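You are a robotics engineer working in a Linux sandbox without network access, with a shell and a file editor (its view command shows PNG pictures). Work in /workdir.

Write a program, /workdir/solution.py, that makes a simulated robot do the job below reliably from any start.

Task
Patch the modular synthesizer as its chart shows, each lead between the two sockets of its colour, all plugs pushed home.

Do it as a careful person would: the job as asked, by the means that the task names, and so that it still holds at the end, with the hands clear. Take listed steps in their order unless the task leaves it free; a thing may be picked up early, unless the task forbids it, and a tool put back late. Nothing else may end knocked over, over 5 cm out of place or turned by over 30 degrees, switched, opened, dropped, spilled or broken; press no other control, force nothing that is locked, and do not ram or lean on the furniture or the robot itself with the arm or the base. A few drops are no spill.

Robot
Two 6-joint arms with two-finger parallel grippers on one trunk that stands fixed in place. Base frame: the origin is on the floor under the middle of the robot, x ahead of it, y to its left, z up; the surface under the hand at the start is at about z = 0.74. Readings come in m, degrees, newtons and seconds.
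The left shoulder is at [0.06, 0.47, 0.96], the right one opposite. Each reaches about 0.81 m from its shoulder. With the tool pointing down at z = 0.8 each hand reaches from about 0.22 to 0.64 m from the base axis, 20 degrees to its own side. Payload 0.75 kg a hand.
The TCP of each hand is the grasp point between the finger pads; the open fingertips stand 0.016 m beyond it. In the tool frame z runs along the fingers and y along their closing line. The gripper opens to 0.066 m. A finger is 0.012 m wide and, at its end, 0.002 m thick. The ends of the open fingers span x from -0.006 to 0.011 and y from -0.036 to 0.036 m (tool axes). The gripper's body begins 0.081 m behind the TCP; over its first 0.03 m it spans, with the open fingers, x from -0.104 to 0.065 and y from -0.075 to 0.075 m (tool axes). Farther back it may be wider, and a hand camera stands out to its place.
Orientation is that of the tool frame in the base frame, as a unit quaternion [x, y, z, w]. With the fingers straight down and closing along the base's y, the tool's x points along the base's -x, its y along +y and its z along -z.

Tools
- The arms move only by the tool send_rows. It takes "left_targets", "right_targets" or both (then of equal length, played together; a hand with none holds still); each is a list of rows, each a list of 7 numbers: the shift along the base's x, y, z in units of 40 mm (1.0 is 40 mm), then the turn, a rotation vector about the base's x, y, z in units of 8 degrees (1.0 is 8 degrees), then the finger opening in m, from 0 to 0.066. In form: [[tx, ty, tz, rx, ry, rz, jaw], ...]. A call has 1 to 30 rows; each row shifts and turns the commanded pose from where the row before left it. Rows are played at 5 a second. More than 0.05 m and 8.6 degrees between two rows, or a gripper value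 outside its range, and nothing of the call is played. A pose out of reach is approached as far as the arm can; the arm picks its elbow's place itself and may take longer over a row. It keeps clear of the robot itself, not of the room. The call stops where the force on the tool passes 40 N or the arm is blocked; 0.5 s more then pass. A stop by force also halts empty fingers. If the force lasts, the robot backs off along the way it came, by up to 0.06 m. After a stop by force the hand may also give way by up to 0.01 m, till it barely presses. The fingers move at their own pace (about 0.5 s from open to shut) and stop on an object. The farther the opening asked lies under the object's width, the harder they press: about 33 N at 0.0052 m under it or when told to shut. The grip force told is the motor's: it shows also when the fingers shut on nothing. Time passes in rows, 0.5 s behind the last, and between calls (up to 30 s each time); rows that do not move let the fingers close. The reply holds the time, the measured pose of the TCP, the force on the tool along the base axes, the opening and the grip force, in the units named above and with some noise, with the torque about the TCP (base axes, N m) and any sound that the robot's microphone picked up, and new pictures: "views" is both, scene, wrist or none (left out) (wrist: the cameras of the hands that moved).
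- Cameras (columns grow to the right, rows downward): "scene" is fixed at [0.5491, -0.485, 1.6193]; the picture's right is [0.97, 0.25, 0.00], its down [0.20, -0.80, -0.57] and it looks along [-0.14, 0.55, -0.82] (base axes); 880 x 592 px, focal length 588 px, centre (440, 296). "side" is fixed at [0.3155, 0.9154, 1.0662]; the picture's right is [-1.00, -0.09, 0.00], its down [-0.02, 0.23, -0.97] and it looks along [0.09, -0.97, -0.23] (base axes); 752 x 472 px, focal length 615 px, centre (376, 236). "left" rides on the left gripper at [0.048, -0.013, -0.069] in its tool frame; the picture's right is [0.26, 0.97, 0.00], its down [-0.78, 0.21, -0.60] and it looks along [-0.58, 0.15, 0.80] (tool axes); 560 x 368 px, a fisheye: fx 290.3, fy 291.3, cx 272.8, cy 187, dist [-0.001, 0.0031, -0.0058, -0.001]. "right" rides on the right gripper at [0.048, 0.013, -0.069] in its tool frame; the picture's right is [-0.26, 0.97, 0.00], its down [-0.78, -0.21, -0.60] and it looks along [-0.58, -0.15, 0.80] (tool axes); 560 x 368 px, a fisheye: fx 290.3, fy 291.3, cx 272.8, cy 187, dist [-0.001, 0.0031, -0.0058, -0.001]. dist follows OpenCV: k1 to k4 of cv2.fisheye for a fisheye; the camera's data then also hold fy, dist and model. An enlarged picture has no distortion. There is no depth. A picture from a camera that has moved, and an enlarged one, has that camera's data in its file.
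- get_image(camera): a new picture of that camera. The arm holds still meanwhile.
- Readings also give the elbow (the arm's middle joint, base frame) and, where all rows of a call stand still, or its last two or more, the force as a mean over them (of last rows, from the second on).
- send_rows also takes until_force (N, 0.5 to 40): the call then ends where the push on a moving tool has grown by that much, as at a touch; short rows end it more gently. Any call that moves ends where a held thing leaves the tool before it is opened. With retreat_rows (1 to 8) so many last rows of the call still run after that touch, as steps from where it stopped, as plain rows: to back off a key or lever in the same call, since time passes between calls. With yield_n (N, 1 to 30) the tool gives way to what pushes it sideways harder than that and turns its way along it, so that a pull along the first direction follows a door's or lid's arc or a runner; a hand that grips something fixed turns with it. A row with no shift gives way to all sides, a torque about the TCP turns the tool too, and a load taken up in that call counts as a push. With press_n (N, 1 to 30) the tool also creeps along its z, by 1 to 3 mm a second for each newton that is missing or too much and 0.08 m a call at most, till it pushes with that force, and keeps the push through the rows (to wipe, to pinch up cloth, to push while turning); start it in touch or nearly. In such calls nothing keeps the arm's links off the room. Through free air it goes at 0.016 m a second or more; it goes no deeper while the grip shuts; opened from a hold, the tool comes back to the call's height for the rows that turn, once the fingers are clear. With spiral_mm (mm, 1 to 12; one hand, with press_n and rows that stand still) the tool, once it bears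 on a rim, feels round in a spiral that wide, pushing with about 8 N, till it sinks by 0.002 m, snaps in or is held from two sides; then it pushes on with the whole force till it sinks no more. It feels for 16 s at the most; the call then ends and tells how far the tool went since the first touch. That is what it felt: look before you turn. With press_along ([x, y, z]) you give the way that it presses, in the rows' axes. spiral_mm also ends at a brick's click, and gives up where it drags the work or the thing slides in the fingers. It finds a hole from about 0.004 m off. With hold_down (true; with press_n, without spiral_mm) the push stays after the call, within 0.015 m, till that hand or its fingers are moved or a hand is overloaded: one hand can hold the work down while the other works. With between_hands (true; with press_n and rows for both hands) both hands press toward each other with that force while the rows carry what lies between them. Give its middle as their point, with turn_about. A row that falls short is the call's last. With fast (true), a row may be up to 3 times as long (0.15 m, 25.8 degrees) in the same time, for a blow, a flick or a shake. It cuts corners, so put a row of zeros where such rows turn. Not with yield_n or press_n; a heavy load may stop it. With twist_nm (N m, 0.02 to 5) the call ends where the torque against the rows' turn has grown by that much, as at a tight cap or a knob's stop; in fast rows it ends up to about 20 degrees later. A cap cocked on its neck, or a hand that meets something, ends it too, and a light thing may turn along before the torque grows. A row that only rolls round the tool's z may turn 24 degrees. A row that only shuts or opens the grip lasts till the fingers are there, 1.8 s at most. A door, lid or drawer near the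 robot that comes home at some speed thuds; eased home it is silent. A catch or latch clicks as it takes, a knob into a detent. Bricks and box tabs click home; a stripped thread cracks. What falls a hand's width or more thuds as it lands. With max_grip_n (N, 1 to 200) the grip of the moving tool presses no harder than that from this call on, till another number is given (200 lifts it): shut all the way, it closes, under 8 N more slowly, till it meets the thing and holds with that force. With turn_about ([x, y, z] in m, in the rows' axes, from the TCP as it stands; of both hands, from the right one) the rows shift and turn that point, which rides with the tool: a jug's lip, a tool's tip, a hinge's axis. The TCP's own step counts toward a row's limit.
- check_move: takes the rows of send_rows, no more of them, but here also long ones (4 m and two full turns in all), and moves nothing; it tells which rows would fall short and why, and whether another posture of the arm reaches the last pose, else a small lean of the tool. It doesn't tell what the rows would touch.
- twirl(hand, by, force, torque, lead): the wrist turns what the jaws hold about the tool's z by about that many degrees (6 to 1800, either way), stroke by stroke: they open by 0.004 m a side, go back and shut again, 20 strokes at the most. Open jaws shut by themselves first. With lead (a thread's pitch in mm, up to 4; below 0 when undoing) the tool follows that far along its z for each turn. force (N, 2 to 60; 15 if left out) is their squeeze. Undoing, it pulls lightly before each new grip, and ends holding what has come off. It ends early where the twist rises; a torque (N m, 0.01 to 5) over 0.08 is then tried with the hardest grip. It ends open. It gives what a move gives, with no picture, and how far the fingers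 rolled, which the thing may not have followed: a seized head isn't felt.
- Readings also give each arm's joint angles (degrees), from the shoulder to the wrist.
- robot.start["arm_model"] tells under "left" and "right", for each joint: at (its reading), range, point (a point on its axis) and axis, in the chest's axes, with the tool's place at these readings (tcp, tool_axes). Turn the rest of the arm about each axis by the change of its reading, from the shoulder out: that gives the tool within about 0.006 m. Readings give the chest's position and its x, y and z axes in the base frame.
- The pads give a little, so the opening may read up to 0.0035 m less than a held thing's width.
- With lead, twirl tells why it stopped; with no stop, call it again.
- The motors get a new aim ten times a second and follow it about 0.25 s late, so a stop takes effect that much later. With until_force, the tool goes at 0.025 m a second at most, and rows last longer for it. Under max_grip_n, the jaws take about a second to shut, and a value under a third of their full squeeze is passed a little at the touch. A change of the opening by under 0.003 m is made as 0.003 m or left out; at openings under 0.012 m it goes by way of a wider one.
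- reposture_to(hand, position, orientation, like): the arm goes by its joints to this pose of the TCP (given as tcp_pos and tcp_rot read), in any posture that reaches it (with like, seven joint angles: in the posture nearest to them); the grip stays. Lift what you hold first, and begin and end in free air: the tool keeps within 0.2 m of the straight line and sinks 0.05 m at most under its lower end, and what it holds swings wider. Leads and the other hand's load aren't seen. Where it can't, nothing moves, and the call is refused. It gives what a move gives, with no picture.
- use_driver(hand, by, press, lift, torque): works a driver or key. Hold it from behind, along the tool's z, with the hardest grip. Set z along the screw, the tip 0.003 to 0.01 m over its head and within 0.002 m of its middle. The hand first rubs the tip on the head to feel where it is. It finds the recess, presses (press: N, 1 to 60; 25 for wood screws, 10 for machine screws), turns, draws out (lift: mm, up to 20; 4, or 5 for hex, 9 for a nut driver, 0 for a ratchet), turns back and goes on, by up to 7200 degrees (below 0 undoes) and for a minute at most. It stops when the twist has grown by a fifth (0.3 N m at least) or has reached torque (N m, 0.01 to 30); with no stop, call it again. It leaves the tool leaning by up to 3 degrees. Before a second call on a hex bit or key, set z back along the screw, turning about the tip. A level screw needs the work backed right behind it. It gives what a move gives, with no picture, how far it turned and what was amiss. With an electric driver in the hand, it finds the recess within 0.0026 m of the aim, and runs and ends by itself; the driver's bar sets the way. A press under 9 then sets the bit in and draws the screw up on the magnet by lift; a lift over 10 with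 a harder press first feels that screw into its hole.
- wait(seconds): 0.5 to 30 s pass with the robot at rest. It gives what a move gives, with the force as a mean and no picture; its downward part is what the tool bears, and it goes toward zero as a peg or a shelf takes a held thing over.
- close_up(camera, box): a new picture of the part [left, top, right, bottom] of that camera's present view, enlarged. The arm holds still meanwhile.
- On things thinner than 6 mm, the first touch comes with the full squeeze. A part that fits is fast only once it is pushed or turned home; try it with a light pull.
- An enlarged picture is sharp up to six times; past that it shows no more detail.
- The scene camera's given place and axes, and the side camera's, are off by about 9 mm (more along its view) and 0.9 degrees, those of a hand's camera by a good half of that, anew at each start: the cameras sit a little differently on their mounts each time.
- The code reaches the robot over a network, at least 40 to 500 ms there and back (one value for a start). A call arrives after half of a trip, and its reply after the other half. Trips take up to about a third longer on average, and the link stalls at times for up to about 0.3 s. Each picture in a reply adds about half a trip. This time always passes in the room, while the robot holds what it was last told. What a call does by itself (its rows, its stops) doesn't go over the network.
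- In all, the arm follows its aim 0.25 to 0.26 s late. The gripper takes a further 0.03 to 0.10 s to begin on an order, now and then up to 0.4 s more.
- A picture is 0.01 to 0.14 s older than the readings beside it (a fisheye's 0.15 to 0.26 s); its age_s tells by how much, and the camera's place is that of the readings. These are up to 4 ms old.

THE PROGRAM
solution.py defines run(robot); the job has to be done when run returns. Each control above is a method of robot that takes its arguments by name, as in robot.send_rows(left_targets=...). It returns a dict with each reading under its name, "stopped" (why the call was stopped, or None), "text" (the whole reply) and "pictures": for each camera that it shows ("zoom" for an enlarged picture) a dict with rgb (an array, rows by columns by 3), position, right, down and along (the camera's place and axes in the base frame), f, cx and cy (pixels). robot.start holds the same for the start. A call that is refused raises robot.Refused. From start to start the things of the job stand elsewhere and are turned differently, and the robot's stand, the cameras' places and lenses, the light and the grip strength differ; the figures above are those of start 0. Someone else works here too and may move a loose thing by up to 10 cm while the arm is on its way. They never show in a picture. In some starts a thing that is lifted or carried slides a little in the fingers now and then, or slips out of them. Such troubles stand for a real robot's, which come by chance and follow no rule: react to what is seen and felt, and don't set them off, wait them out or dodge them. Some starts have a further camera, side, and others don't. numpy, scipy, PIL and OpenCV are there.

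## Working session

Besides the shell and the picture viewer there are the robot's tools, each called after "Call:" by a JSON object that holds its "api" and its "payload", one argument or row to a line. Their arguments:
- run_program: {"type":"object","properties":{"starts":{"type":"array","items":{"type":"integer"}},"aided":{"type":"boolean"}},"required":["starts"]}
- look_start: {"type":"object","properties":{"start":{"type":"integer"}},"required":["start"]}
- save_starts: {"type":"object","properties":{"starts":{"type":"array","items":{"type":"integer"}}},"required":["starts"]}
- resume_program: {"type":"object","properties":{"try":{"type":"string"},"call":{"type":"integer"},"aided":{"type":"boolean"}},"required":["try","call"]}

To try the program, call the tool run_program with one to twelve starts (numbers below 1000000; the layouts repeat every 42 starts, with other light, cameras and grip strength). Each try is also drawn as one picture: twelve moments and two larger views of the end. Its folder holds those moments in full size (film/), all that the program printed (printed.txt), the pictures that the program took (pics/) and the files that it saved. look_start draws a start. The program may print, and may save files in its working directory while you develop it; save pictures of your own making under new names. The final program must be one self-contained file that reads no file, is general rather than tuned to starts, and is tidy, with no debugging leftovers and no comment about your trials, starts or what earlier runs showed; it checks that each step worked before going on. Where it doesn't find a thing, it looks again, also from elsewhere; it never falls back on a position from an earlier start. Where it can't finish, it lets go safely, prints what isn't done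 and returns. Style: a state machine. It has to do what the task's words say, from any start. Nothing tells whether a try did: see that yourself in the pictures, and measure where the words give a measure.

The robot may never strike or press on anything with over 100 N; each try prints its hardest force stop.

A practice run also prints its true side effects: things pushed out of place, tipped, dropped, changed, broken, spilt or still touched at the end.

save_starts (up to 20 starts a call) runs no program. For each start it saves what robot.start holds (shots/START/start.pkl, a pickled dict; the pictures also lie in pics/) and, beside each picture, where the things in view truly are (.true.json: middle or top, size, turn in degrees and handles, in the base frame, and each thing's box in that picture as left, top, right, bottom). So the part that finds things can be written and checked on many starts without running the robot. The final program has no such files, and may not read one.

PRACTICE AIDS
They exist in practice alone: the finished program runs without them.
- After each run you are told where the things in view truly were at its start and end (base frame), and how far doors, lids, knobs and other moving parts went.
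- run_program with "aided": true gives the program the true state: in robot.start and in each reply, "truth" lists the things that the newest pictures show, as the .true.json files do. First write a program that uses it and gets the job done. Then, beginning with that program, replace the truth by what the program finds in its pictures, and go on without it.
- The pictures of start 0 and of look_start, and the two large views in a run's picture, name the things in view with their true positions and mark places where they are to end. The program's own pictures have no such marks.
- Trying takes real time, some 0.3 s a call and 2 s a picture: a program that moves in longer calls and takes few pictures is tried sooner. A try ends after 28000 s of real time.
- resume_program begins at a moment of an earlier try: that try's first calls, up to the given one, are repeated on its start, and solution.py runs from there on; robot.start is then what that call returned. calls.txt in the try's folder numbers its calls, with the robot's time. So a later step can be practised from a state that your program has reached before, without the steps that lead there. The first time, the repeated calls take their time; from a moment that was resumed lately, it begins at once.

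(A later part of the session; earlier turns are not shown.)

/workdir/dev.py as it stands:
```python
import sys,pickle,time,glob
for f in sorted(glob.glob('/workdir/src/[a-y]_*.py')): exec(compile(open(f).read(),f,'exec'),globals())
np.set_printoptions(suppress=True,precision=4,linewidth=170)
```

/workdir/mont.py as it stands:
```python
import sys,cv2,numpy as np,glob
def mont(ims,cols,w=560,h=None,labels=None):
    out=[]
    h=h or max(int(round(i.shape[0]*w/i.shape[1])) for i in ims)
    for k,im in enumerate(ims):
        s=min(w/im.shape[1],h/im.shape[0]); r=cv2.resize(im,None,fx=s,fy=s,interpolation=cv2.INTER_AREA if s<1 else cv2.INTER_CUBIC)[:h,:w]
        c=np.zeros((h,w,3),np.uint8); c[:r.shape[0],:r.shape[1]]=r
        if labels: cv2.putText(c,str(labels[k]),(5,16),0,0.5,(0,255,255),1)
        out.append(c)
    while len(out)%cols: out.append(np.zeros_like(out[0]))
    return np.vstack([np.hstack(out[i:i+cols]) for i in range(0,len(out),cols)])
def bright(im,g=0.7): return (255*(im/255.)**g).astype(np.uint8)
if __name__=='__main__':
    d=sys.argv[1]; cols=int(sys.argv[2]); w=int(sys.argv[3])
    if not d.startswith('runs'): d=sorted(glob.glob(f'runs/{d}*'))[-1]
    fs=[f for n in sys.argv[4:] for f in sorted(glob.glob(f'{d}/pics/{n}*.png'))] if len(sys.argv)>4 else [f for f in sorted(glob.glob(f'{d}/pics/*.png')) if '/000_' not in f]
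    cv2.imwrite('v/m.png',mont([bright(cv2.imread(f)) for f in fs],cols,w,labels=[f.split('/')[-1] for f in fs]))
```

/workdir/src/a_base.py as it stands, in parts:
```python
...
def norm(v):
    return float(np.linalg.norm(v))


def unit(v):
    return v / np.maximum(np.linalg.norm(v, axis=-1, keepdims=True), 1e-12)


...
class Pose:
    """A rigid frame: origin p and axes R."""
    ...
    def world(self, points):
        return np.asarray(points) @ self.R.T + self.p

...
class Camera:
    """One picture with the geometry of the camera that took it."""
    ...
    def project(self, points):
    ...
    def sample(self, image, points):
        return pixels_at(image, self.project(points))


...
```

Call:
{"api": "run_program", "payload": {
  "starts": [1,2]
}}

```text
start 1: the program ran to its end; ended at 55 s after 39 calls; force stops 0; side effects: none; picture: runs/006_start1/film.png
truly, at the start (base frame, m): red synthesizer lead middle [0.255, 0.236, 0.745]; red synthesizer plug middle [0.224, 0.136, 0.747], turned 172.0 degrees; red synthesizer plug middle [0.261, 0.138, 0.747], turned -157.0 degrees; yellow synthesizer lead middle [0.246, -0.41, 0.743]; yellow synthesizer plug middle [0.26, -0.308, 0.747], turned 107.0 degrees; yellow synthesizer plug middle [0.298, -0.322, 0.747], turned 36.0 degrees; blue synthesizer lead middle [0.301, 0.239, 0.744]; blue synthesizer plug middle [0.307, 0.138, 0.747], turned 16.0 degrees; blue synthesizer plug middle [0.337, 0.145, 0.747], turned 10.0 degrees; white synthesizer lead middle [0.381, -0.405, 0.743]; white synthesizer plug middle [0.349, -0.308, 0.747], turned 133.0 degrees; white synthesizer plug middle [0.389, -0.304, 0.747], turned 62.0 degrees; purple synthesizer lead middle [0.398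, 0.233, 0.743]; purple synthesizer plug middle [0.395, 0.131, 0.747], turned 45.0 degrees; purple synthesizer plug middle [0.434, 0.138, 0.747], turned 161.0 degrees; orange synthesizer lead middle [0.445, -0.401, 0.743]
truly, at the end (base frame, m): red synthesizer lead middle [0.255, 0.236, 0.745]; red synthesizer plug middle [0.224, 0.136, 0.747], turned 172.0 degrees; red synthesizer plug middle [0.261, 0.138, 0.747], turned -157.0 degrees; yellow synthesizer lead middle [0.246, -0.41, 0.743]; yellow synthesizer plug middle [0.26, -0.308, 0.747], turned 107.0 degrees; yellow synthesizer plug middle [0.298, -0.322, 0.747], turned 36.0 degrees; blue synthesizer lead middle [0.301, 0.239, 0.744]; blue synthesizer plug middle [0.307, 0.138, 0.747], turned 16.0 degrees; blue synthesizer plug middle [0.337, 0.145, 0.747], turned 10.0 degrees; white synthesizer lead middle [0.381, -0.405, 0.743]; white synthesizer plug middle [0.349, -0.308, 0.747], turned 133.0 degrees; white synthesizer plug middle [0.389, -0.304, 0.747], turned 62.0 degrees; purple synthesizer lead middle [0.398, 0.233, 0.743]; purple synthesizer plug middle [0.395, 0.131, 0.747], turned 45.0 degrees; purple synthesizer plug middle [0.434, 0.138, 0.747], turned 161.0 degrees; orange synthesizer lead middle [0.445, -0.401, 0.743]

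start 2: the program ran to its end; ended at 42 s after 39 calls; force stops 0; side effects: none; picture: runs/006_start2/film.png
truly, at the start (base frame, m): red synthesizer lead middle [0.345, 0.183, 0.743]; red synthesizer plug middle [0.301, 0.091, 0.747], turned 21.0 degrees; red synthesizer plug middle [0.339, 0.081, 0.747], turned 138.0 degrees; yellow synthesizer lead middle [0.304, -0.289, 0.743]; yellow synthesizer plug middle [0.301, -0.187, 0.747], turned 116.0 degrees; yellow synthesizer plug middle [0.34, -0.194, 0.747], turned 46.0 degrees; blue synthesizer lead middle [0.406, 0.322, 0.743]; blue synthesizer plug middle [0.394, 0.221, 0.747], turned 40.0 degrees; blue synthesizer plug middle [0.434, 0.224, 0.747], turned 157.0 degrees; white synthesizer lead middle [0.469, -0.394, 0.743]; white synthesizer plug middle [0.447, -0.294, 0.747], turned 127.0 degrees; white synthesizer plug middle [0.487, -0.293, 0.747], turned 56.0 degrees; purple synthesizer lead middle [0.532, 0.326, 0.743]; purple synthesizer plug middle [0.495, 0.231, 0.747], turned 26.0 degrees; purple synthesizer plug middle [0.534, 0.224, 0.747], turned 143.0 degrees; orange synthesizer lead middle [0.569, -0.353, 0.743]
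truly, at the end (base frame, m): red synthesizer lead middle [0.345, 0.183, 0.743]; red synthesizer plug middle [0.301, 0.091, 0.747], turned 21.0 degrees; red synthesizer plug middle [0.339, 0.081, 0.747], turned 138.0 degrees; yellow synthesizer lead middle [0.304, -0.289, 0.743]; yellow synthesizer plug middle [0.301, -0.187, 0.747], turned 116.0 degrees; yellow synthesizer plug middle [0.34, -0.194, 0.747], turned 46.0 degrees; blue synthesizer lead middle [0.406, 0.322, 0.743]; blue synthesizer plug middle [0.394, 0.221, 0.747], turned 40.0 degrees; blue synthesizer plug middle [0.434, 0.224, 0.747], turned 157.0 degrees; white synthesizer lead middle [0.469, -0.394, 0.743]; white synthesizer plug middle [0.447, -0.294, 0.747], turned 127.0 degrees; white synthesizer plug middle [0.487, -0.293, 0.747], turned 56.0 degrees; purple synthesizer lead middle [0.532, 0.326, 0.743]; purple synthesizer plug middle [0.495, 0.231, 0.747], turned 26.0 degrees; purple synthesizer plug middle [0.534, 0.224, 0.747], turned 143.0 degrees; orange synthesizer lead middle [0.569, -0.353, 0.743]
```

```bash
cd /workdir; ls -l --time-style=full-iso runs/006_start*/calls.txt runs/006_start*/solution.py; python3 - <<'EOF'
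import pickle,cv2
from mont import *
from dev import *
L=pickle.load(open('runs/006_start1/log.pkl','rb')); M=pickle.load(open('runs/006_start2/log.pkl','rb'))
cv2.imwrite('v/m.png',mont([bright(e['pic']['rgb'][:,:,::-1],0.6) for e in (L[0],L[3],L[4],L[5],M[4],M[5],M[6],M[7])],4,460))
for r in ('006_start1','006_start2'):
    J=pickle.load(open(f'runs/{r}/J.pkl','rb')); prev={}
    for k,(h,qc,qm,q,F,T) in enumerate(J):
        if h in prev and (k>=len(J)-22 or k<9) and (r[-1]=='1' or k>len(J)-8): print(h[0],'dcmd',np.degrees(qc-prev[h][0]).round(1),'dmeas',np.degrees(qm-prev[h][1]).round(1),'lag',np.degrees(qc-qm).round(2),np.abs(np.degrees(q-qm)).max().round(1))
        prev[h]=(qc,qm)
EOF
```

```text
-rw-r--r-- 1 agent agent  756 1970-01-01 00:00:00.000000000 +0000 runs/006_start1/calls.txt
-rw-r--r-- 1 agent agent 1607 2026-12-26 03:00:33.202946799 +0000 runs/006_start1/solution.py
-rw-r--r-- 1 agent agent  753 1970-01-01 00:00:00.000000000 +0000 runs/006_start2/calls.txt
-rw-r--r-- 1 agent agent 1607 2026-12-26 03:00:32.494007682 +0000 runs/006_start2/solution.py
l dcmd [-0.  0.  0.  0.  0.  0.] dmeas [-0.1 -0.4  0.7  0.1 -0.8 -0.4] lag [ 0.23 -0.04 -0.44 -0.42  0.05  0.47] 0.1
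r dcmd [0. 0. 0. 0. 0. 0.] dmeas [ 0.  -0.1  0.2 -0.1 -0.1  0. ] lag [-0.51 -0.46  0.47 -0.23 -0.55 -0.79] 0.1
l dcmd [0. 0. 0. 0. 0. 0.] dmeas [ 0.  -0.   0.1  0.  -0.   0. ] lag [ 0.23 -0.   -0.5  -0.42  0.08  0.47] 0.1
r dcmd [ 32.1  22.4 -37.1  -9.1  10.4  32.8] dmeas [ 31.7  21.2 -35.5  -9.    9.2  32. ] lag [-0.11  0.7  -1.09 -0.26  0.65  0.06] 0.0
r dcmd [ -2.5  -1.7   9.5 -35.3 -20.3  11.7] dmeas [ -2.7   0.    8.1 -35.  -19.7  10.9] lag [ 0.05 -0.98  0.34 -0.6   0.09  0.87] 0.1
l dcmd [ 21.5  30.  -50.2   0.   20.2  21.5] dmeas [ 21.6  29.1 -49.1  -0.   19.4  21.6] lag [ 0.13  0.96 -1.64 -0.39  0.82  0.34] 0.0
r dcmd [ -26.1  -12.9   31.9  119.3  -16.4 -180.1] dmeas [ -26.2  -14.    32.3  118.1  -15.2 -178.1] lag [ 0.16  0.07 -0.13  0.58 -1.16 -1.1 ] 0.1
l dcmd [ 0.4  2.3 -4.3  1.5 -0.3  2.7] dmeas [ 0.3  0.5 -3.8  1.1 -0.1  2.6] lag [ 0.58  0.64 -1.33 -1.4  -0.14  1.72] 0.2
l dcmd [ 0.9 -2.2  8.4 -2.2 -6.8  3. ] dmeas [ 1.1 -0.6  7.3 -1.6 -6.6  2.8] lag [ 0.43 -0.99 -0.27 -1.93 -0.33  1.91] 0.1
l dcmd [ 0.1  0.5 -7.7 -2.1 10.3 -0.1] dmeas [ 0.1 -0.  -6.5 -2.7  9.4  0.7] lag [ 0.46 -0.43 -1.45 -1.34  0.55  1.13] 0.1
l dcmd [-0.6  1.4  3.4  0.7 -6.3 -1.8] dmeas [-0.2  0.1  2.6  0.7 -5.6 -1.6] lag [ 0.1   0.85 -0.67 -1.32 -0.16  0.94] 0.2
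l dcmd [-1.1 -5.1  3.8  2.4  0.  -2.2] dmeas [-1.2 -3.2  3.2  2.3  0.1 -2.4] lag [ 0.15 -1.   -0.03 -1.27 -0.26  1.14] 0.1
l dcmd [ 2.3  4.4 -4.  -5.9  1.1  6.5] dmeas [ 2.2  2.8 -2.8 -5.5  0.5  6. ] lag [ 0.25  0.59 -1.27 -1.68  0.27  1.69] 0.1
l dcmd [-1.8 -5.   5.8  8.2 -1.7 -8.3] dmeas [-1.7 -3.4  4.5  7.4 -1.  -7.5] lag [ 0.16 -1.04 -0.01 -0.82 -0.52  0.95] 0.0
l dcmd [ 2.4  4.5 -5.2 -6.7  1.1  5.5] dmeas [ 2.4  2.9 -4.1 -6.   0.3  5.2] lag [ 0.21  0.53 -1.08 -1.55  0.28  1.21] 0.1
l dcmd [-0.1  0.8  1.1 -0.9 -2.1  3.7] dmeas [-0.2  0.8  0.2 -0.6 -1.8  2.9] lag [ 0.3   0.46 -0.25 -1.82 -0.04  2.07] 0.2
l dcmd [-2.  -4.7  6.2  3.8 -2.5 -2.4] dmeas [-2.1 -3.1  5.8  3.2 -1.9 -1.8] lag [ 0.43 -1.12  0.08 -1.22 -0.63  1.41] 0.1
l dcmd [ 0.3  2.3 -4.9 -1.3  3.9  0.9] dmeas [ 0.2  0.3 -3.3 -0.8  2.6  0.4] lag [ 0.57  0.81 -1.52 -1.69  0.63  1.92] 0.1
l dcmd [-0.1  1.  -2.2  0.   1.1 -1.3] dmeas [ 0.   1.2 -2.6 -0.2  1.6 -0.7] lag [ 0.49  0.61 -1.16 -1.44  0.16  1.36] 0.1
l dcmd [ 1.3 -0.7  1.4 -4.3  0.   3. ] dmeas [ 1.2 -0.   0.7 -3.8 -0.1  2.5] lag [ 0.59 -0.07 -0.5  -1.9   0.3   1.85] 0.1
l dcmd [-1.8  1.8 -2.5  5.1  2.6 -3.3] dmeas [-1.5  1.1 -1.7  4.4  2.8 -2.8] lag [ 0.34  0.67 -1.27 -1.19  0.12  1.37] 0.1
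l dcmd [ 0.8 -2.5  2.9 -0.9 -2.2 -2.1] dmeas [ 0.4 -0.7  1.6 -0.1 -1.7 -2.5] lag [ 0.73 -1.08 -0.05 -2.02 -0.37  1.71] 0.1
l dcmd [-0.3  0.9  0.  -1.1 -1.8  3.9] dmeas [ 0.1 -0.   0.2 -1.2 -1.7  3.6] lag [ 0.34 -0.12 -0.23 -1.91 -0.41  1.99] 0.1
l dcmd [-0.9 -1.5  2.   6.6 -2.  -8.4] dmeas [-0.7 -0.5  1.9  5.4 -1.9 -7.3] lag [ 0.14 -1.14 -0.14 -0.78 -0.52  0.82] 0.1
l dcmd [-0.6  1.1 -2.7  0.7  2.1 -0.8] dmeas [-0.9 -0.1 -1.8  2.   1.6 -1.8] lag [ 0.5   0.07 -1.03 -2.07 -0.04  1.9 ] 0.1
l dcmd [ 2.  -0.3  0.6 -6.6 -0.   6. ] dmeas [ 2.  -0.  -0.  -6.6  0.   6.2] lag [ 0.45 -0.24 -0.4  -2.04 -0.11  1.63] 0.1
l dcmd [-0.9  1.6 -1.   2.3 -0.6 -0.3] dmeas [-0.9  0.7 -0.3  2.  -0.3 -0.3] lag [ 0.5   0.66 -1.07 -1.82 -0.45  1.66] 0.1
l dcmd [-0.3 -0.2 -0.4  0.8  1.7 -0.5] dmeas [ 0.  -0.  -0.2  0.4  0.9 -0.3] lag [ 0.18  0.52 -1.28 -1.48  0.35  1.54] 0.2
l dcmd [-0.2  0.5 -1.6  1.   1.6 -3.2] dmeas [-0.2  0.5 -2.   1.   2.1 -2.9] lag [ 0.2   0.54 -0.92 -1.51 -0.17  1.3 ] 0.2
l dcmd [-0.3  0.9  0.  -1.1 -1.8  3.9] dmeas [-0.   0.   0.  -1.3 -1.6  3.5] lag [ 0.12  0.04 -0.52 -0.97  0.02  1.06] 0.1
l dcmd [-0.9 -1.5  2.   6.6 -2.  -8.4] dmeas [-0.8 -0.5  1.9  5.7 -2.  -7.7] lag [ 0.05 -0.99 -0.43 -0.15  0.07  0.37] 0.2
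l dcmd [-0.6  1.1 -2.7  0.7  2.1 -0.8] dmeas [-0.6 -0.1 -1.8  1.4  2.  -1.3] lag [ 0.11  0.17 -1.28 -0.89  0.17  0.95] 0.1
l dcmd [ 2.  -0.3  0.6 -6.6 -0.   6. ] dmeas [ 1.8  0.1 -0.1 -6.5 -0.1  6.2] lag [ 0.29 -0.24 -0.59 -0.95  0.19  0.68] 0.2
l dcmd [-0.9  1.6 -1.   2.3 -0.6 -0.3] dmeas [-0.6  0.6  0.1  1.8 -1.  -0.3] lag [ 0.03  0.69 -1.67 -0.5   0.61  0.63] 0.1
l dcmd [-0.3 -0.2 -0.4  0.8  1.7 -0.5] dmeas [-0.3  0.  -0.7  1.   1.9 -0.5] lag [-0.01  0.53 -1.44 -0.78  0.39  0.66] 0.1
l dcmd [-0.2  0.5 -1.6  1.   1.6 -3.2] dmeas [-0.3  0.4 -1.5  0.9  1.5 -3.3] lag [ 0.12  0.62 -1.48 -0.71  0.57  0.79] 0.2
```

View /workdir/v/m.png

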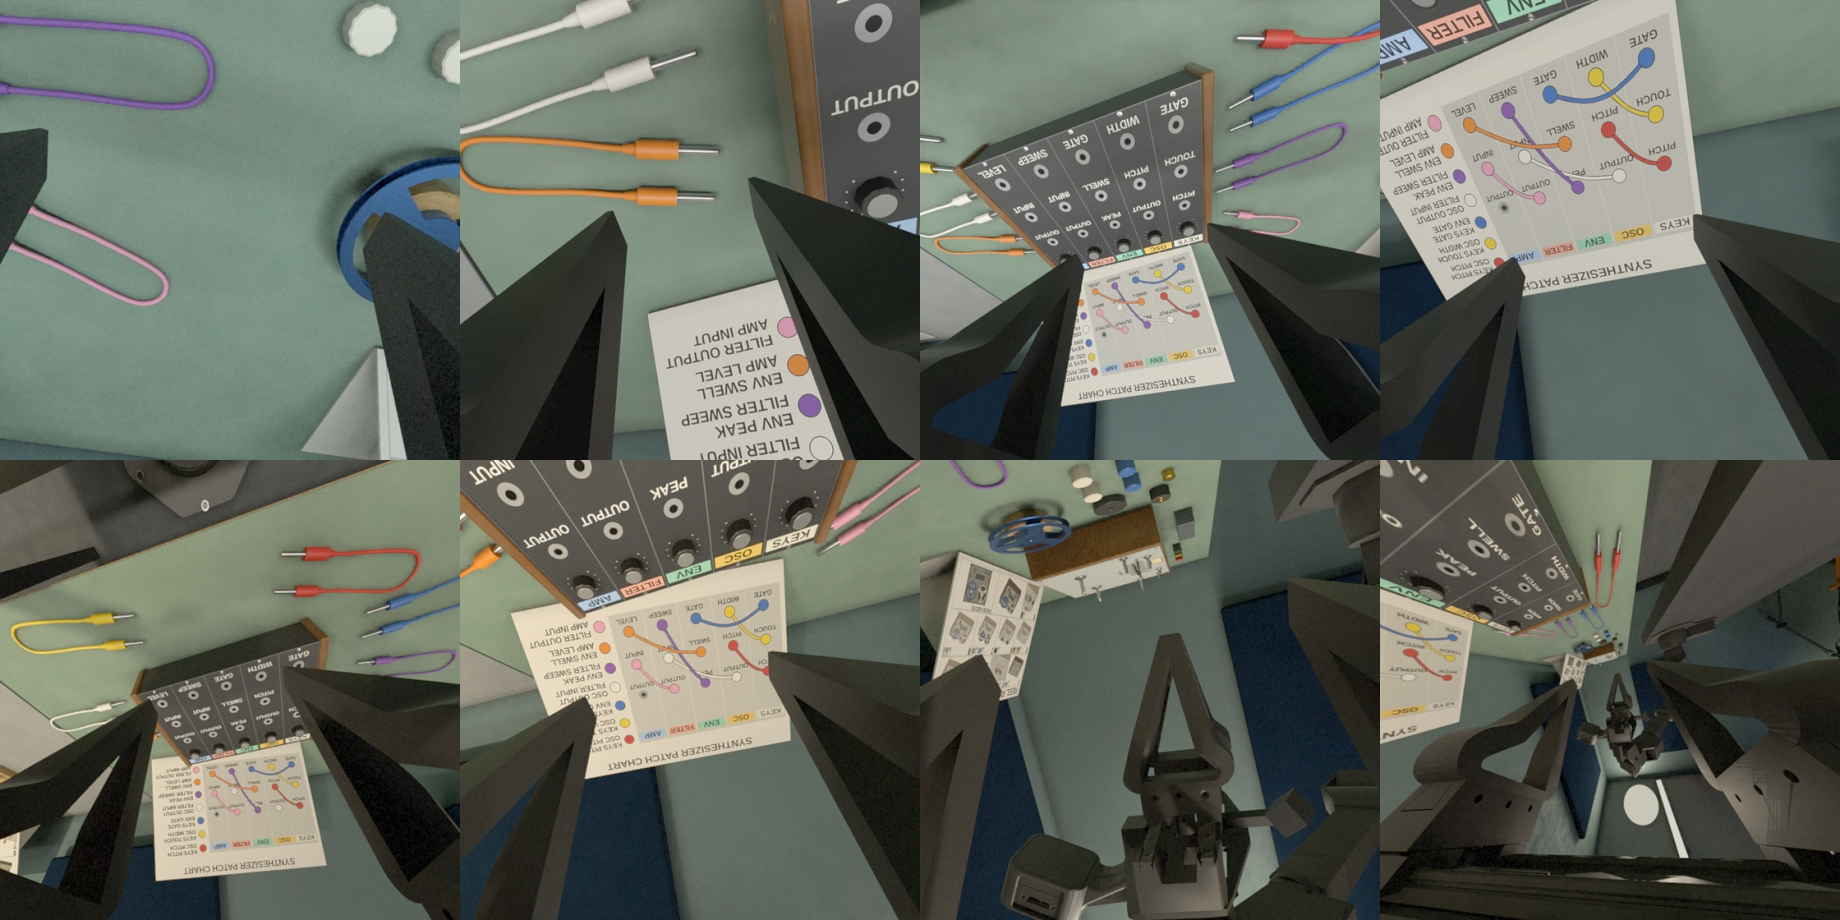

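```bash
cd /workdir
cat > t5.py <<'EOF'
from dev import *
import json,collections
C=collections.defaultdict(list); Cn=collections.defaultdict(list); T=[]
for s in range(30):
    st=pickle.load(open(f'shots/{s}/start.pkl','rb'))
    for c in HANDS:
        cam=Camera(st['pictures'][c]); im=cam.rgb.astype(float)
        r,g,b=im.transpose(2,0,1); m=(g>r*1.05)&(g>b*1.05)&(g>60)
        tab=np.median(im[m],0); T.append(tab)
        fing=None
        for t in json.load(open(f'shots/{s}/pics/000_{c}.true.json'))['things']:
            if 'plug' in t['name'] and 'box' in t:
                l,u,rr,d=t['box']; px=im[max(u,0):d,max(l,0):rr].reshape(-1,3)
                if len(px)<250: continue
                n=t['name'].split()[0]
                sc=px.sum(1) if n=='white' else np.linalg.norm(unit(px)-unit(tab),axis=1)*(px.max(1)>70)
                v=np.median(px[np.argsort(-sc)[:len(px)//6]],0)
                if v.max()>70: C[n].append(v); Cn[n].append(v/tab)
T=np.array(T); print('table',np.median(T,0),T.min(0),T.max(0),'r/g',np.percentile(T[:,0]/T[:,1],[0,10,50,90,100]),'b/g',np.percentile(T[:,2]/T[:,1],[0,10,50,90,100]))
for n in C:
    a=np.array(C[n]); b=np.array(Cn[n])*np.median(T,0)
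    ang=lambda a:np.percentile(np.degrees(np.arccos(np.clip(unit(a)@unit(np.median(a,0)),-1,1))),[50,90,97]).round(1)
    print(n,len(a),np.median(a,0),ang(a),np.median(b,0).round(),ang(b))
EOF
python3 t5.py
```

```text
table [118.5 140.5 112. ] [ 84. 108.  86.] [143. 165. 136.] r/g [0.75   0.7999 0.8443 0.8723 0.937 ] b/g [0.728  0.7646 0.8043 0.8357 0.8658]
red 112 [167.5   68.75  57.  ] [ 8.2 31.5 35.2] [172.  67.  54.] [ 7.1 32.6 35.3]
yellow 100 [208.5 180.   65. ] [ 4.3 18.1 20.7] [216. 190.  68.] [ 4.1 17.7 19.5]
blue 120 [ 57.   90.  151.5] [2.5 6.  9.5] [ 57.  95. 158.] [1.8 5.1 7.4]
purple 93 [116.5  72.5 143. ] [1.6 3.6 5.5] [119.  74. 146.] [1.2 2.5 3.9]
white 86 [231.5 230.  214.5] [1.6 4.6 5. ] [234. 235. 220.] [1.4 4.1 4.2]
```

```bash
cd /workdir; cat > t6.py <<'EOF'
from dev import *
from mont import *
from scipy.optimize import minimize
def segs(w,k):
    out=[]
    for s in(1,-1):
        y=s*w/2; d=0.025
        A=vec(0.006,y,0.016); B=vec(-0.006+k[3],y,0.016); C=vec(-0.006+k[3]-k[0]*d,y,0.016-d)
        D=vec(0.006,y+s*k[4],0.016); E=vec(0.006+k[1]*d,y+s*(k[4]+k[2]*d),0.016-d)
        out+=[(A,B,vec(0,-s,0),6),(B,C,vec(0,-s,0),8),(D,E,vec(1,0,1)*.7,10),(A,D,vec(1,0,1)*.7,2)]
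    P=[];N=[]
    for a,b,n,m in out:
        for t in (np.arange(m)+.5)/m: P.append(a+t*(b-a)); N.append(n)
    return np.array(P),np.array(N)
def score(cam,L,tcp,P,N,sh,e):
    X=P[None]-sh[:,None]
    return np.clip(cam.sample(L,tcp.world(X+N*e))-cam.sample(L,tcp.world(X-N*e)),-1,1.0).mean(1)
def cube(r,n): g=np.linspace(-r,r,n); return np.stack(np.meshgrid(g,g,g),-1).reshape(-1,3)
def calib(cam,tcp,w,k):
    L=np.log(cv2.GaussianBlur(cam.rgb.max(2).astype(np.float32),(0,0),1)+15); P,N=segs(w,k); sh=np.zeros(3)
    for r,n,e in((0.016,23,0.0012),(0.002,9,0.0005),(0.0008,9,0.0003)):
        S=sh+cube(r,n); sc=score(cam,L,tcp,P,N,S,e); sh=S[sc.argmax()]
    return sh,sc.max(),L
D=[]
for r in('006_start1','006_start2'):
    for e in pickle.load(open(f'runs/{r}/log.pkl','rb'))[:4]:
        h=e['cam']; R=e['last']; D.append((Camera(e['pic']),Pose(R[h+'_tcp_pos'],Rotation.from_quat(R[h+'_tcp_rot']).as_matrix()),R[h+'_width']))
k=vec(0.33,0.33,0.4,0,0.002)
for it in range(4):
    C=[calib(c,t,w,k) for c,t,w in D]
    f=lambda x:-sum(score(c,q[2],t,*segs(w,x[:5]*[1,1,1,.01,.01]),q[0][None]+x[5:8]*0.01,0.0004)[0] for (c,t,w),q in zip(D,C))
    x0=np.r_[k/[1,1,1,.01,.01],0,0,0]
    k=minimize(f,x0,method='Nelder-Mead',options=dict(initial_simplex=np.vstack([x0,x0+0.06*np.eye(8)]))).x[:5]*[1,1,1,.01,.01]
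print(k); print(np.array([np.r_[q[0]*1e3,q[1]] for q in C]).round(2))
ims=[]
for (c,t,w),q in zip(D,C):
    im=bright(c.rgb[:,:,::-1]).copy()
    for u in c.project(t.world(segs(w,k)[0]-q[0])): cv2.circle(im,tuple(np.round(u).astype(int)),2,(0,255,255),-1)
    ims.append(im)
cv2.imwrite('v/m.png',mont(ims[2:4]+ims[6:],4,400))
S=[]
for s in range(30):
    st=pickle.load(open(f'shots/{s}/start.pkl','rb'))
    for h in HANDS:
        sh,sc,_=calib(Camera(st['pictures'][h]),Pose(st[h+'_tcp_pos'],Rotation.from_quat(st[h+'_tcp_rot']).as_matrix()),st[h+'_width'],k); S.append(np.r_[sh*1e3,sc])
S=np.array(S); g=S[:,3]>0.35; print(g.sum(),S[g].mean(0),S[g].std(0),np.abs(S[g]).max(0)); print(S[2:6].round(2))
EOF
time python3 t6.py
```

```text
[0.192  0.2121 0.4165 0.0028 0.0018]
[[-3.91  0.2   8.07  0.48]
 [ 4.36 -1.65  2.35  0.58]
 [-4.62  0.45 10.49  0.72]
 [ 4.66 -1.65  3.01  0.7 ]
 [-7.47  2.41 -5.16  0.7 ]
 [-3.21 -0.3  -1.35  0.52]
 [-8.23  2.71 -2.6   0.59]
 [-2.96 -0.75  0.81  0.7 ]]
57 [-2.8871  0.7295  1.0898  0.4488] [4.3799 2.7303 5.2987 0.0466] [12.5909  6.4182 11.4364  0.5653]
[[-4.36  0.95 10.88  0.47]
 [ 4.86 -1.65  3.26  0.47]
 [-7.47  2.61 -3.96  0.42]
 [-2.91 -1.15  0.85  0.44]]
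real	0m13.510s
user	0m12.668s
sys	0m1.331s
```

View /workdir/v/m.png

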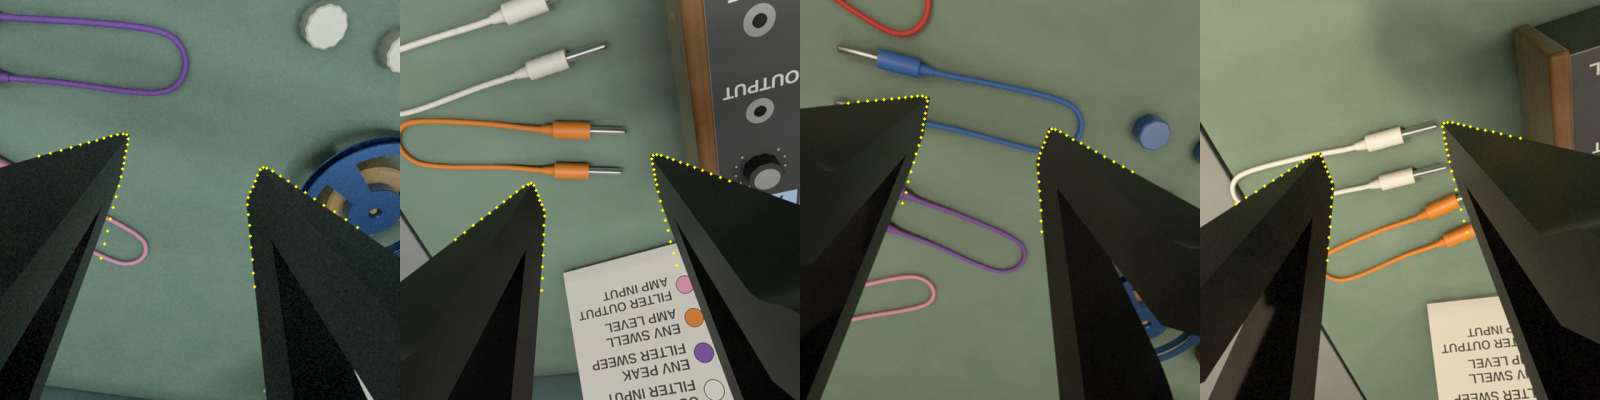

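```bash
cd /workdir && ls -la . src runs && cat src/a_base.py src/b_arm.py
```

```text
.:
total 88
drwxr-xr-x  9 agent agent 4096 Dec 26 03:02 .
drwxr-xr-x 22 root  root  4096 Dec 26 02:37 ..
drwxr-xr-x  2 agent agent 4096 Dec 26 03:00 __pycache__
-rw-r--r--  1 agent agent  193 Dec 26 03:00 dev.py
-rw-r--r--  1 agent agent 6058 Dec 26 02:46 lib.py
-rw-r--r--  1 agent agent 1142 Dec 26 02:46 mont.py
drwxr-xr-x  2 agent agent 4096 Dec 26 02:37 pics
drwxr-xr-x  7 agent agent 4096 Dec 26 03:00 runs
drwxr-xr-x 32 agent agent 4096 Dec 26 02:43 shots
-rw-r--r--  1 agent agent 1607 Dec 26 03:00 solution.py
drwxr-xr-x  2 agent agent 4096 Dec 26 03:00 src
drwxr-xr-x  3 agent agent 4096 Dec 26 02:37 start0
-rw-r--r--  1 agent agent 1268 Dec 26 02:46 t1.py
-rw-r--r--  1 agent agent  512 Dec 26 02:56 t2.py
-rw-r--r--  1 agent agent 1096 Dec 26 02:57 t3.py
-rw-r--r--  1 agent agent  664 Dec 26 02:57 t4.py
-rw-r--r--  1 agent agent 1353 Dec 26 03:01 t5.py
-rw-r--r--  1 agent agent 2446 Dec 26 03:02 t6.py
drwxr-xr-x  2 agent agent 4096 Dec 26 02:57 v
-rw-r--r--  1 agent agent 2890 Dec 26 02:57 vis.py

runs:
total 28
drwxr-xr-x 7 agent agent 4096 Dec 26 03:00 .
drwxr-xr-x 9 agent agent 4096 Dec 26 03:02 ..
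drwxr-xr-x 4 agent agent 4096 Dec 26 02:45 003_start0
drwxr-xr-x 4 agent agent 4096 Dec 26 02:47 004_start0
drwxr-xr-x 4 agent agent 4096 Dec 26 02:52 005_start0
drwxr-xr-x 4 agent agent 4096 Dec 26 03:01 006_start1
drwxr-xr-x 4 agent agent 4096 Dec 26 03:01 006_start2

src:
total 20
drwxr-xr-x 2 agent agent 4096 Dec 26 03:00 .
drwxr-xr-x 9 agent agent 4096 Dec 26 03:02 ..
-rw-r--r-- 1 agent agent 4680 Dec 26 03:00 a_base.py
-rw-r--r-- 1 agent agent 2485 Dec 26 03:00 b_arm.py
import itertools
import math

import cv2
import numpy as np
from scipy import ndimage
from scipy.optimize import least_squares
from scipy.spatial.transform import Rotation

HANDS = ("left", "right")
SIDE = {"left": 1, "right": -1}
OTHER = {"left": "right", "right": "left"}
UP = np.array([0.0, 0.0, 1.0])


def vec(*values):
    return np.array(values, float)


def norm(v):
    return float(np.linalg.norm(v))


def unit(v):
    return v / np.maximum(np.linalg.norm(v, axis=-1, keepdims=True), 1e-12)


def turn(rotvec):
    return Rotation.from_rotvec(rotvec).as_matrix()


def rotvec_of(matrix):
    return Rotation.from_matrix(matrix).as_rotvec()


def rot_y(angle):
    c, s = math.cos(angle), math.sin(angle)
    return np.array([[c, 0, s], [0, 1, 0], [-s, 0, c]])


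def rot_z(angle):
    c, s = math.cos(angle), math.sin(angle)
    return np.array([[c, -s, 0], [s, c, 0], [0, 0, 1]])


def turn_onto(a, b):
    """The smallest rotation that takes direction a to direction b."""
    axis = np.cross(a, b)
    return turn(unit(axis) * math.atan2(norm(axis), a @ b))


def degrees_between(a, b):
    return math.degrees(math.atan2(norm(np.cross(a, b)), a @ b))


def compass(heading):
    return vec(math.cos(math.radians(heading)), math.sin(math.radians(heading)), 0)


def heading_of(v):
    return math.degrees(math.atan2(v[1], v[0]))


def tool(heading, tilt=0.0):
    """Tool axes with the fingers tilted from straight down toward the heading, the camera behind."""
    return rot_z(math.radians(heading)) @ rot_y(math.pi - math.radians(tilt))


class Pose:
    """A rigid frame: origin p and axes R."""

    def __init__(self, p, R):
        self.p, self.R = np.array(p, float), np.array(R, float)

    def __matmul__(self, other):
        return Pose(self.p + self.R @ other.p, self.R @ other.R)

    def inverse(self):
        return Pose(-self.R.T @ self.p, self.R.T)

    def world(self, points):
        return np.asarray(points) @ self.R.T + self.p

    def local(self, points):
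        return (np.asarray(points) - self.p) @ self.R

    def shifted(self, by):
        return Pose(self.p + by, self.R)

    def toward(self, other, part):
        return Pose(self.p + part * (other.p - self.p), turn(part * rotvec_of(other.R @ self.R.T)) @ self.R)

    def gap(self, other):
        """Distance in m and angle in degrees to another pose."""
        return norm(other.p - self.p), math.degrees(norm(rotvec_of(other.R @ self.R.T)))


class Camera:
    """One picture with the geometry of the camera that took it."""

    def __init__(self, picture, shift=0.0):
        u, _, vt = np.linalg.svd(np.array([picture["right"], picture["down"], picture["along"]], float).T)
        self.pose = Pose(np.array(picture["position"]) + shift, u @ vt)
        self.focal = vec(picture["f"], picture.get("fy", picture["f"]))
        self.centre = vec(picture["cx"], picture["cy"])
        self.dist = picture["dist"] if picture.get("model") == "fisheye" else None
        self.rgb = np.ascontiguousarray(picture["rgb"])

    def project(self, points):
        c = self.pose.local(points)
        if self.dist is None:
            scale = 1 / np.maximum(c[..., 2], 1e-4)
        else:
            radius = np.hypot(c[..., 0], c[..., 1]) + 1e-12
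            angle = np.arctan2(radius, c[..., 2])
            scale = angle * np.polyval([*self.dist[::-1], 1], angle ** 2) / radius
        return c[..., :2] * scale[..., None] * self.focal + self.centre

    def rays(self, pixels):
        """View directions of the pixels of an undistorted picture."""
        xy = (np.asarray(pixels, float) - self.centre) / self.focal
        return unit(np.concatenate([xy, np.ones_like(xy[..., :1])], -1)) @ self.pose.R.T

    def sees(self, points, margin=2):
        uv = self.project(points)
        return np.all((uv > margin) & (uv < vec(*self.rgb.shape[1::-1]) - 1 - margin), -1)

    def sample(self, image, points):
        return pixels_at(image, self.project(points))


def pixels_at(image, uv):
    """Interpolated values of an image at any array of pixel positions, zero outside it."""
    flat = np.clip(uv.reshape(-1, 2), -9, 9999).astype(np.float32)
    padded = np.pad(flat, ((0, -len(flat) % 1024), (0, 0))).reshape(-1, 1024, 2)
    values = cv2.remap(image, padded, None, cv2.INTER_LINEAR).reshape(-1, *image.shape[2:])
    return values[:len(flat)].reshape(*uv.shape[:-1], *image.shape[2:])


def plane_points(pose, half_x, half_y, step):
    xs = np.arange(-round(half_x / step), round(half_x / step) + 1) * step
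    ys = np.arange(-round(half_y / step), round(half_y / step) + 1) * step
    return pose.p + xs[:, None, None] * pose.R[:, 0] + ys[None, :, None] * pose.R[:, 1]
class Arm:
    """Closed-form kinematics of one arm."""

    UPPER, OFFSET, FORE, HAND = 0.3, 0.0595, 0.3, 0.2
    REAL_JOINTS = [0, 1, 3, 4, 5, 6]

    def __init__(self, start, hand):
        model = start["arm_model"][hand]
        self.shoulder = np.array(model["point"][1]) + start["chest position"]
        self.limits = np.radians(model["range"])[self.REAL_JOINTS]
        self.sign = -SIDE[hand]

    def links(self, q):
        """The elbow, the wrist and the tool's pose at these joint angles."""
        upper = rot_z(self.sign * q[0]) @ rot_y(q[1])
        fore = upper @ rot_y(q[2])
        axes = fore @ rot_z(self.sign * q[3]) @ rot_y(q[4]) @ rot_z(self.sign * q[5])
        elbow = self.shoulder + upper @ vec(self.OFFSET, 0, self.UPPER)
        wrist = elbow + self.FORE * fore[:, 2]
        return elbow, wrist, Pose(wrist + self.HAND * axes[:, 2], axes)

    def forward(self, q):
        return self.links(q)[2]

    def postures(self, pose, spare=0.006):
        """The joint angles that reach the pose, for both ways to bend the wrist."""
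        reach = pose.p - self.HAND * pose.R[:, 2] - self.shoulder
        upper, distance = math.hypot(self.UPPER, self.OFFSET), norm(reach)
        if not 0.1 < distance < upper + self.FORE - spare:
            return []
        swing = math.atan2(reach[1], reach[0])
        crank = math.atan2(self.OFFSET, self.UPPER)
        bend = math.acos((distance ** 2 - upper ** 2 - self.FORE ** 2) / (2 * upper * self.FORE))
        lift = (math.atan2(math.hypot(reach[0], reach[1]), reach[2]) - crank
                - math.atan2(self.FORE * math.sin(bend), upper + self.FORE * math.cos(bend)))
        W = (rot_z(swing) @ rot_y(lift + bend + crank)).T @ pose.R
        pitch = math.acos(min(1, max(-1, W[2, 2])))
        return [vec(self.sign * swing, lift, bend + crank, self.sign * math.atan2(s * W[1, 2], s * W[0, 2]),
                    s * pitch, self.sign * math.atan2(s * W[2, 1], -s * W[2, 0])) for s in (1, -1)]

    def margin(self, q):
        """Degrees left to the nearest joint limit."""
        return math.degrees(min((q - self.limits[:, 0]).min(), (self.limits[:, 1] - q).min()))

    def nearest(self, pose, q, spare=0.006):
        """The joint angles for the pose that continue from q, or None where it is out of reach."""
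        options = [q + (other - q + math.pi) % math.tau - math.pi for other in self.postures(pose, spare)]
        return min(options, key=lambda other: norm(other - q), default=None)
```

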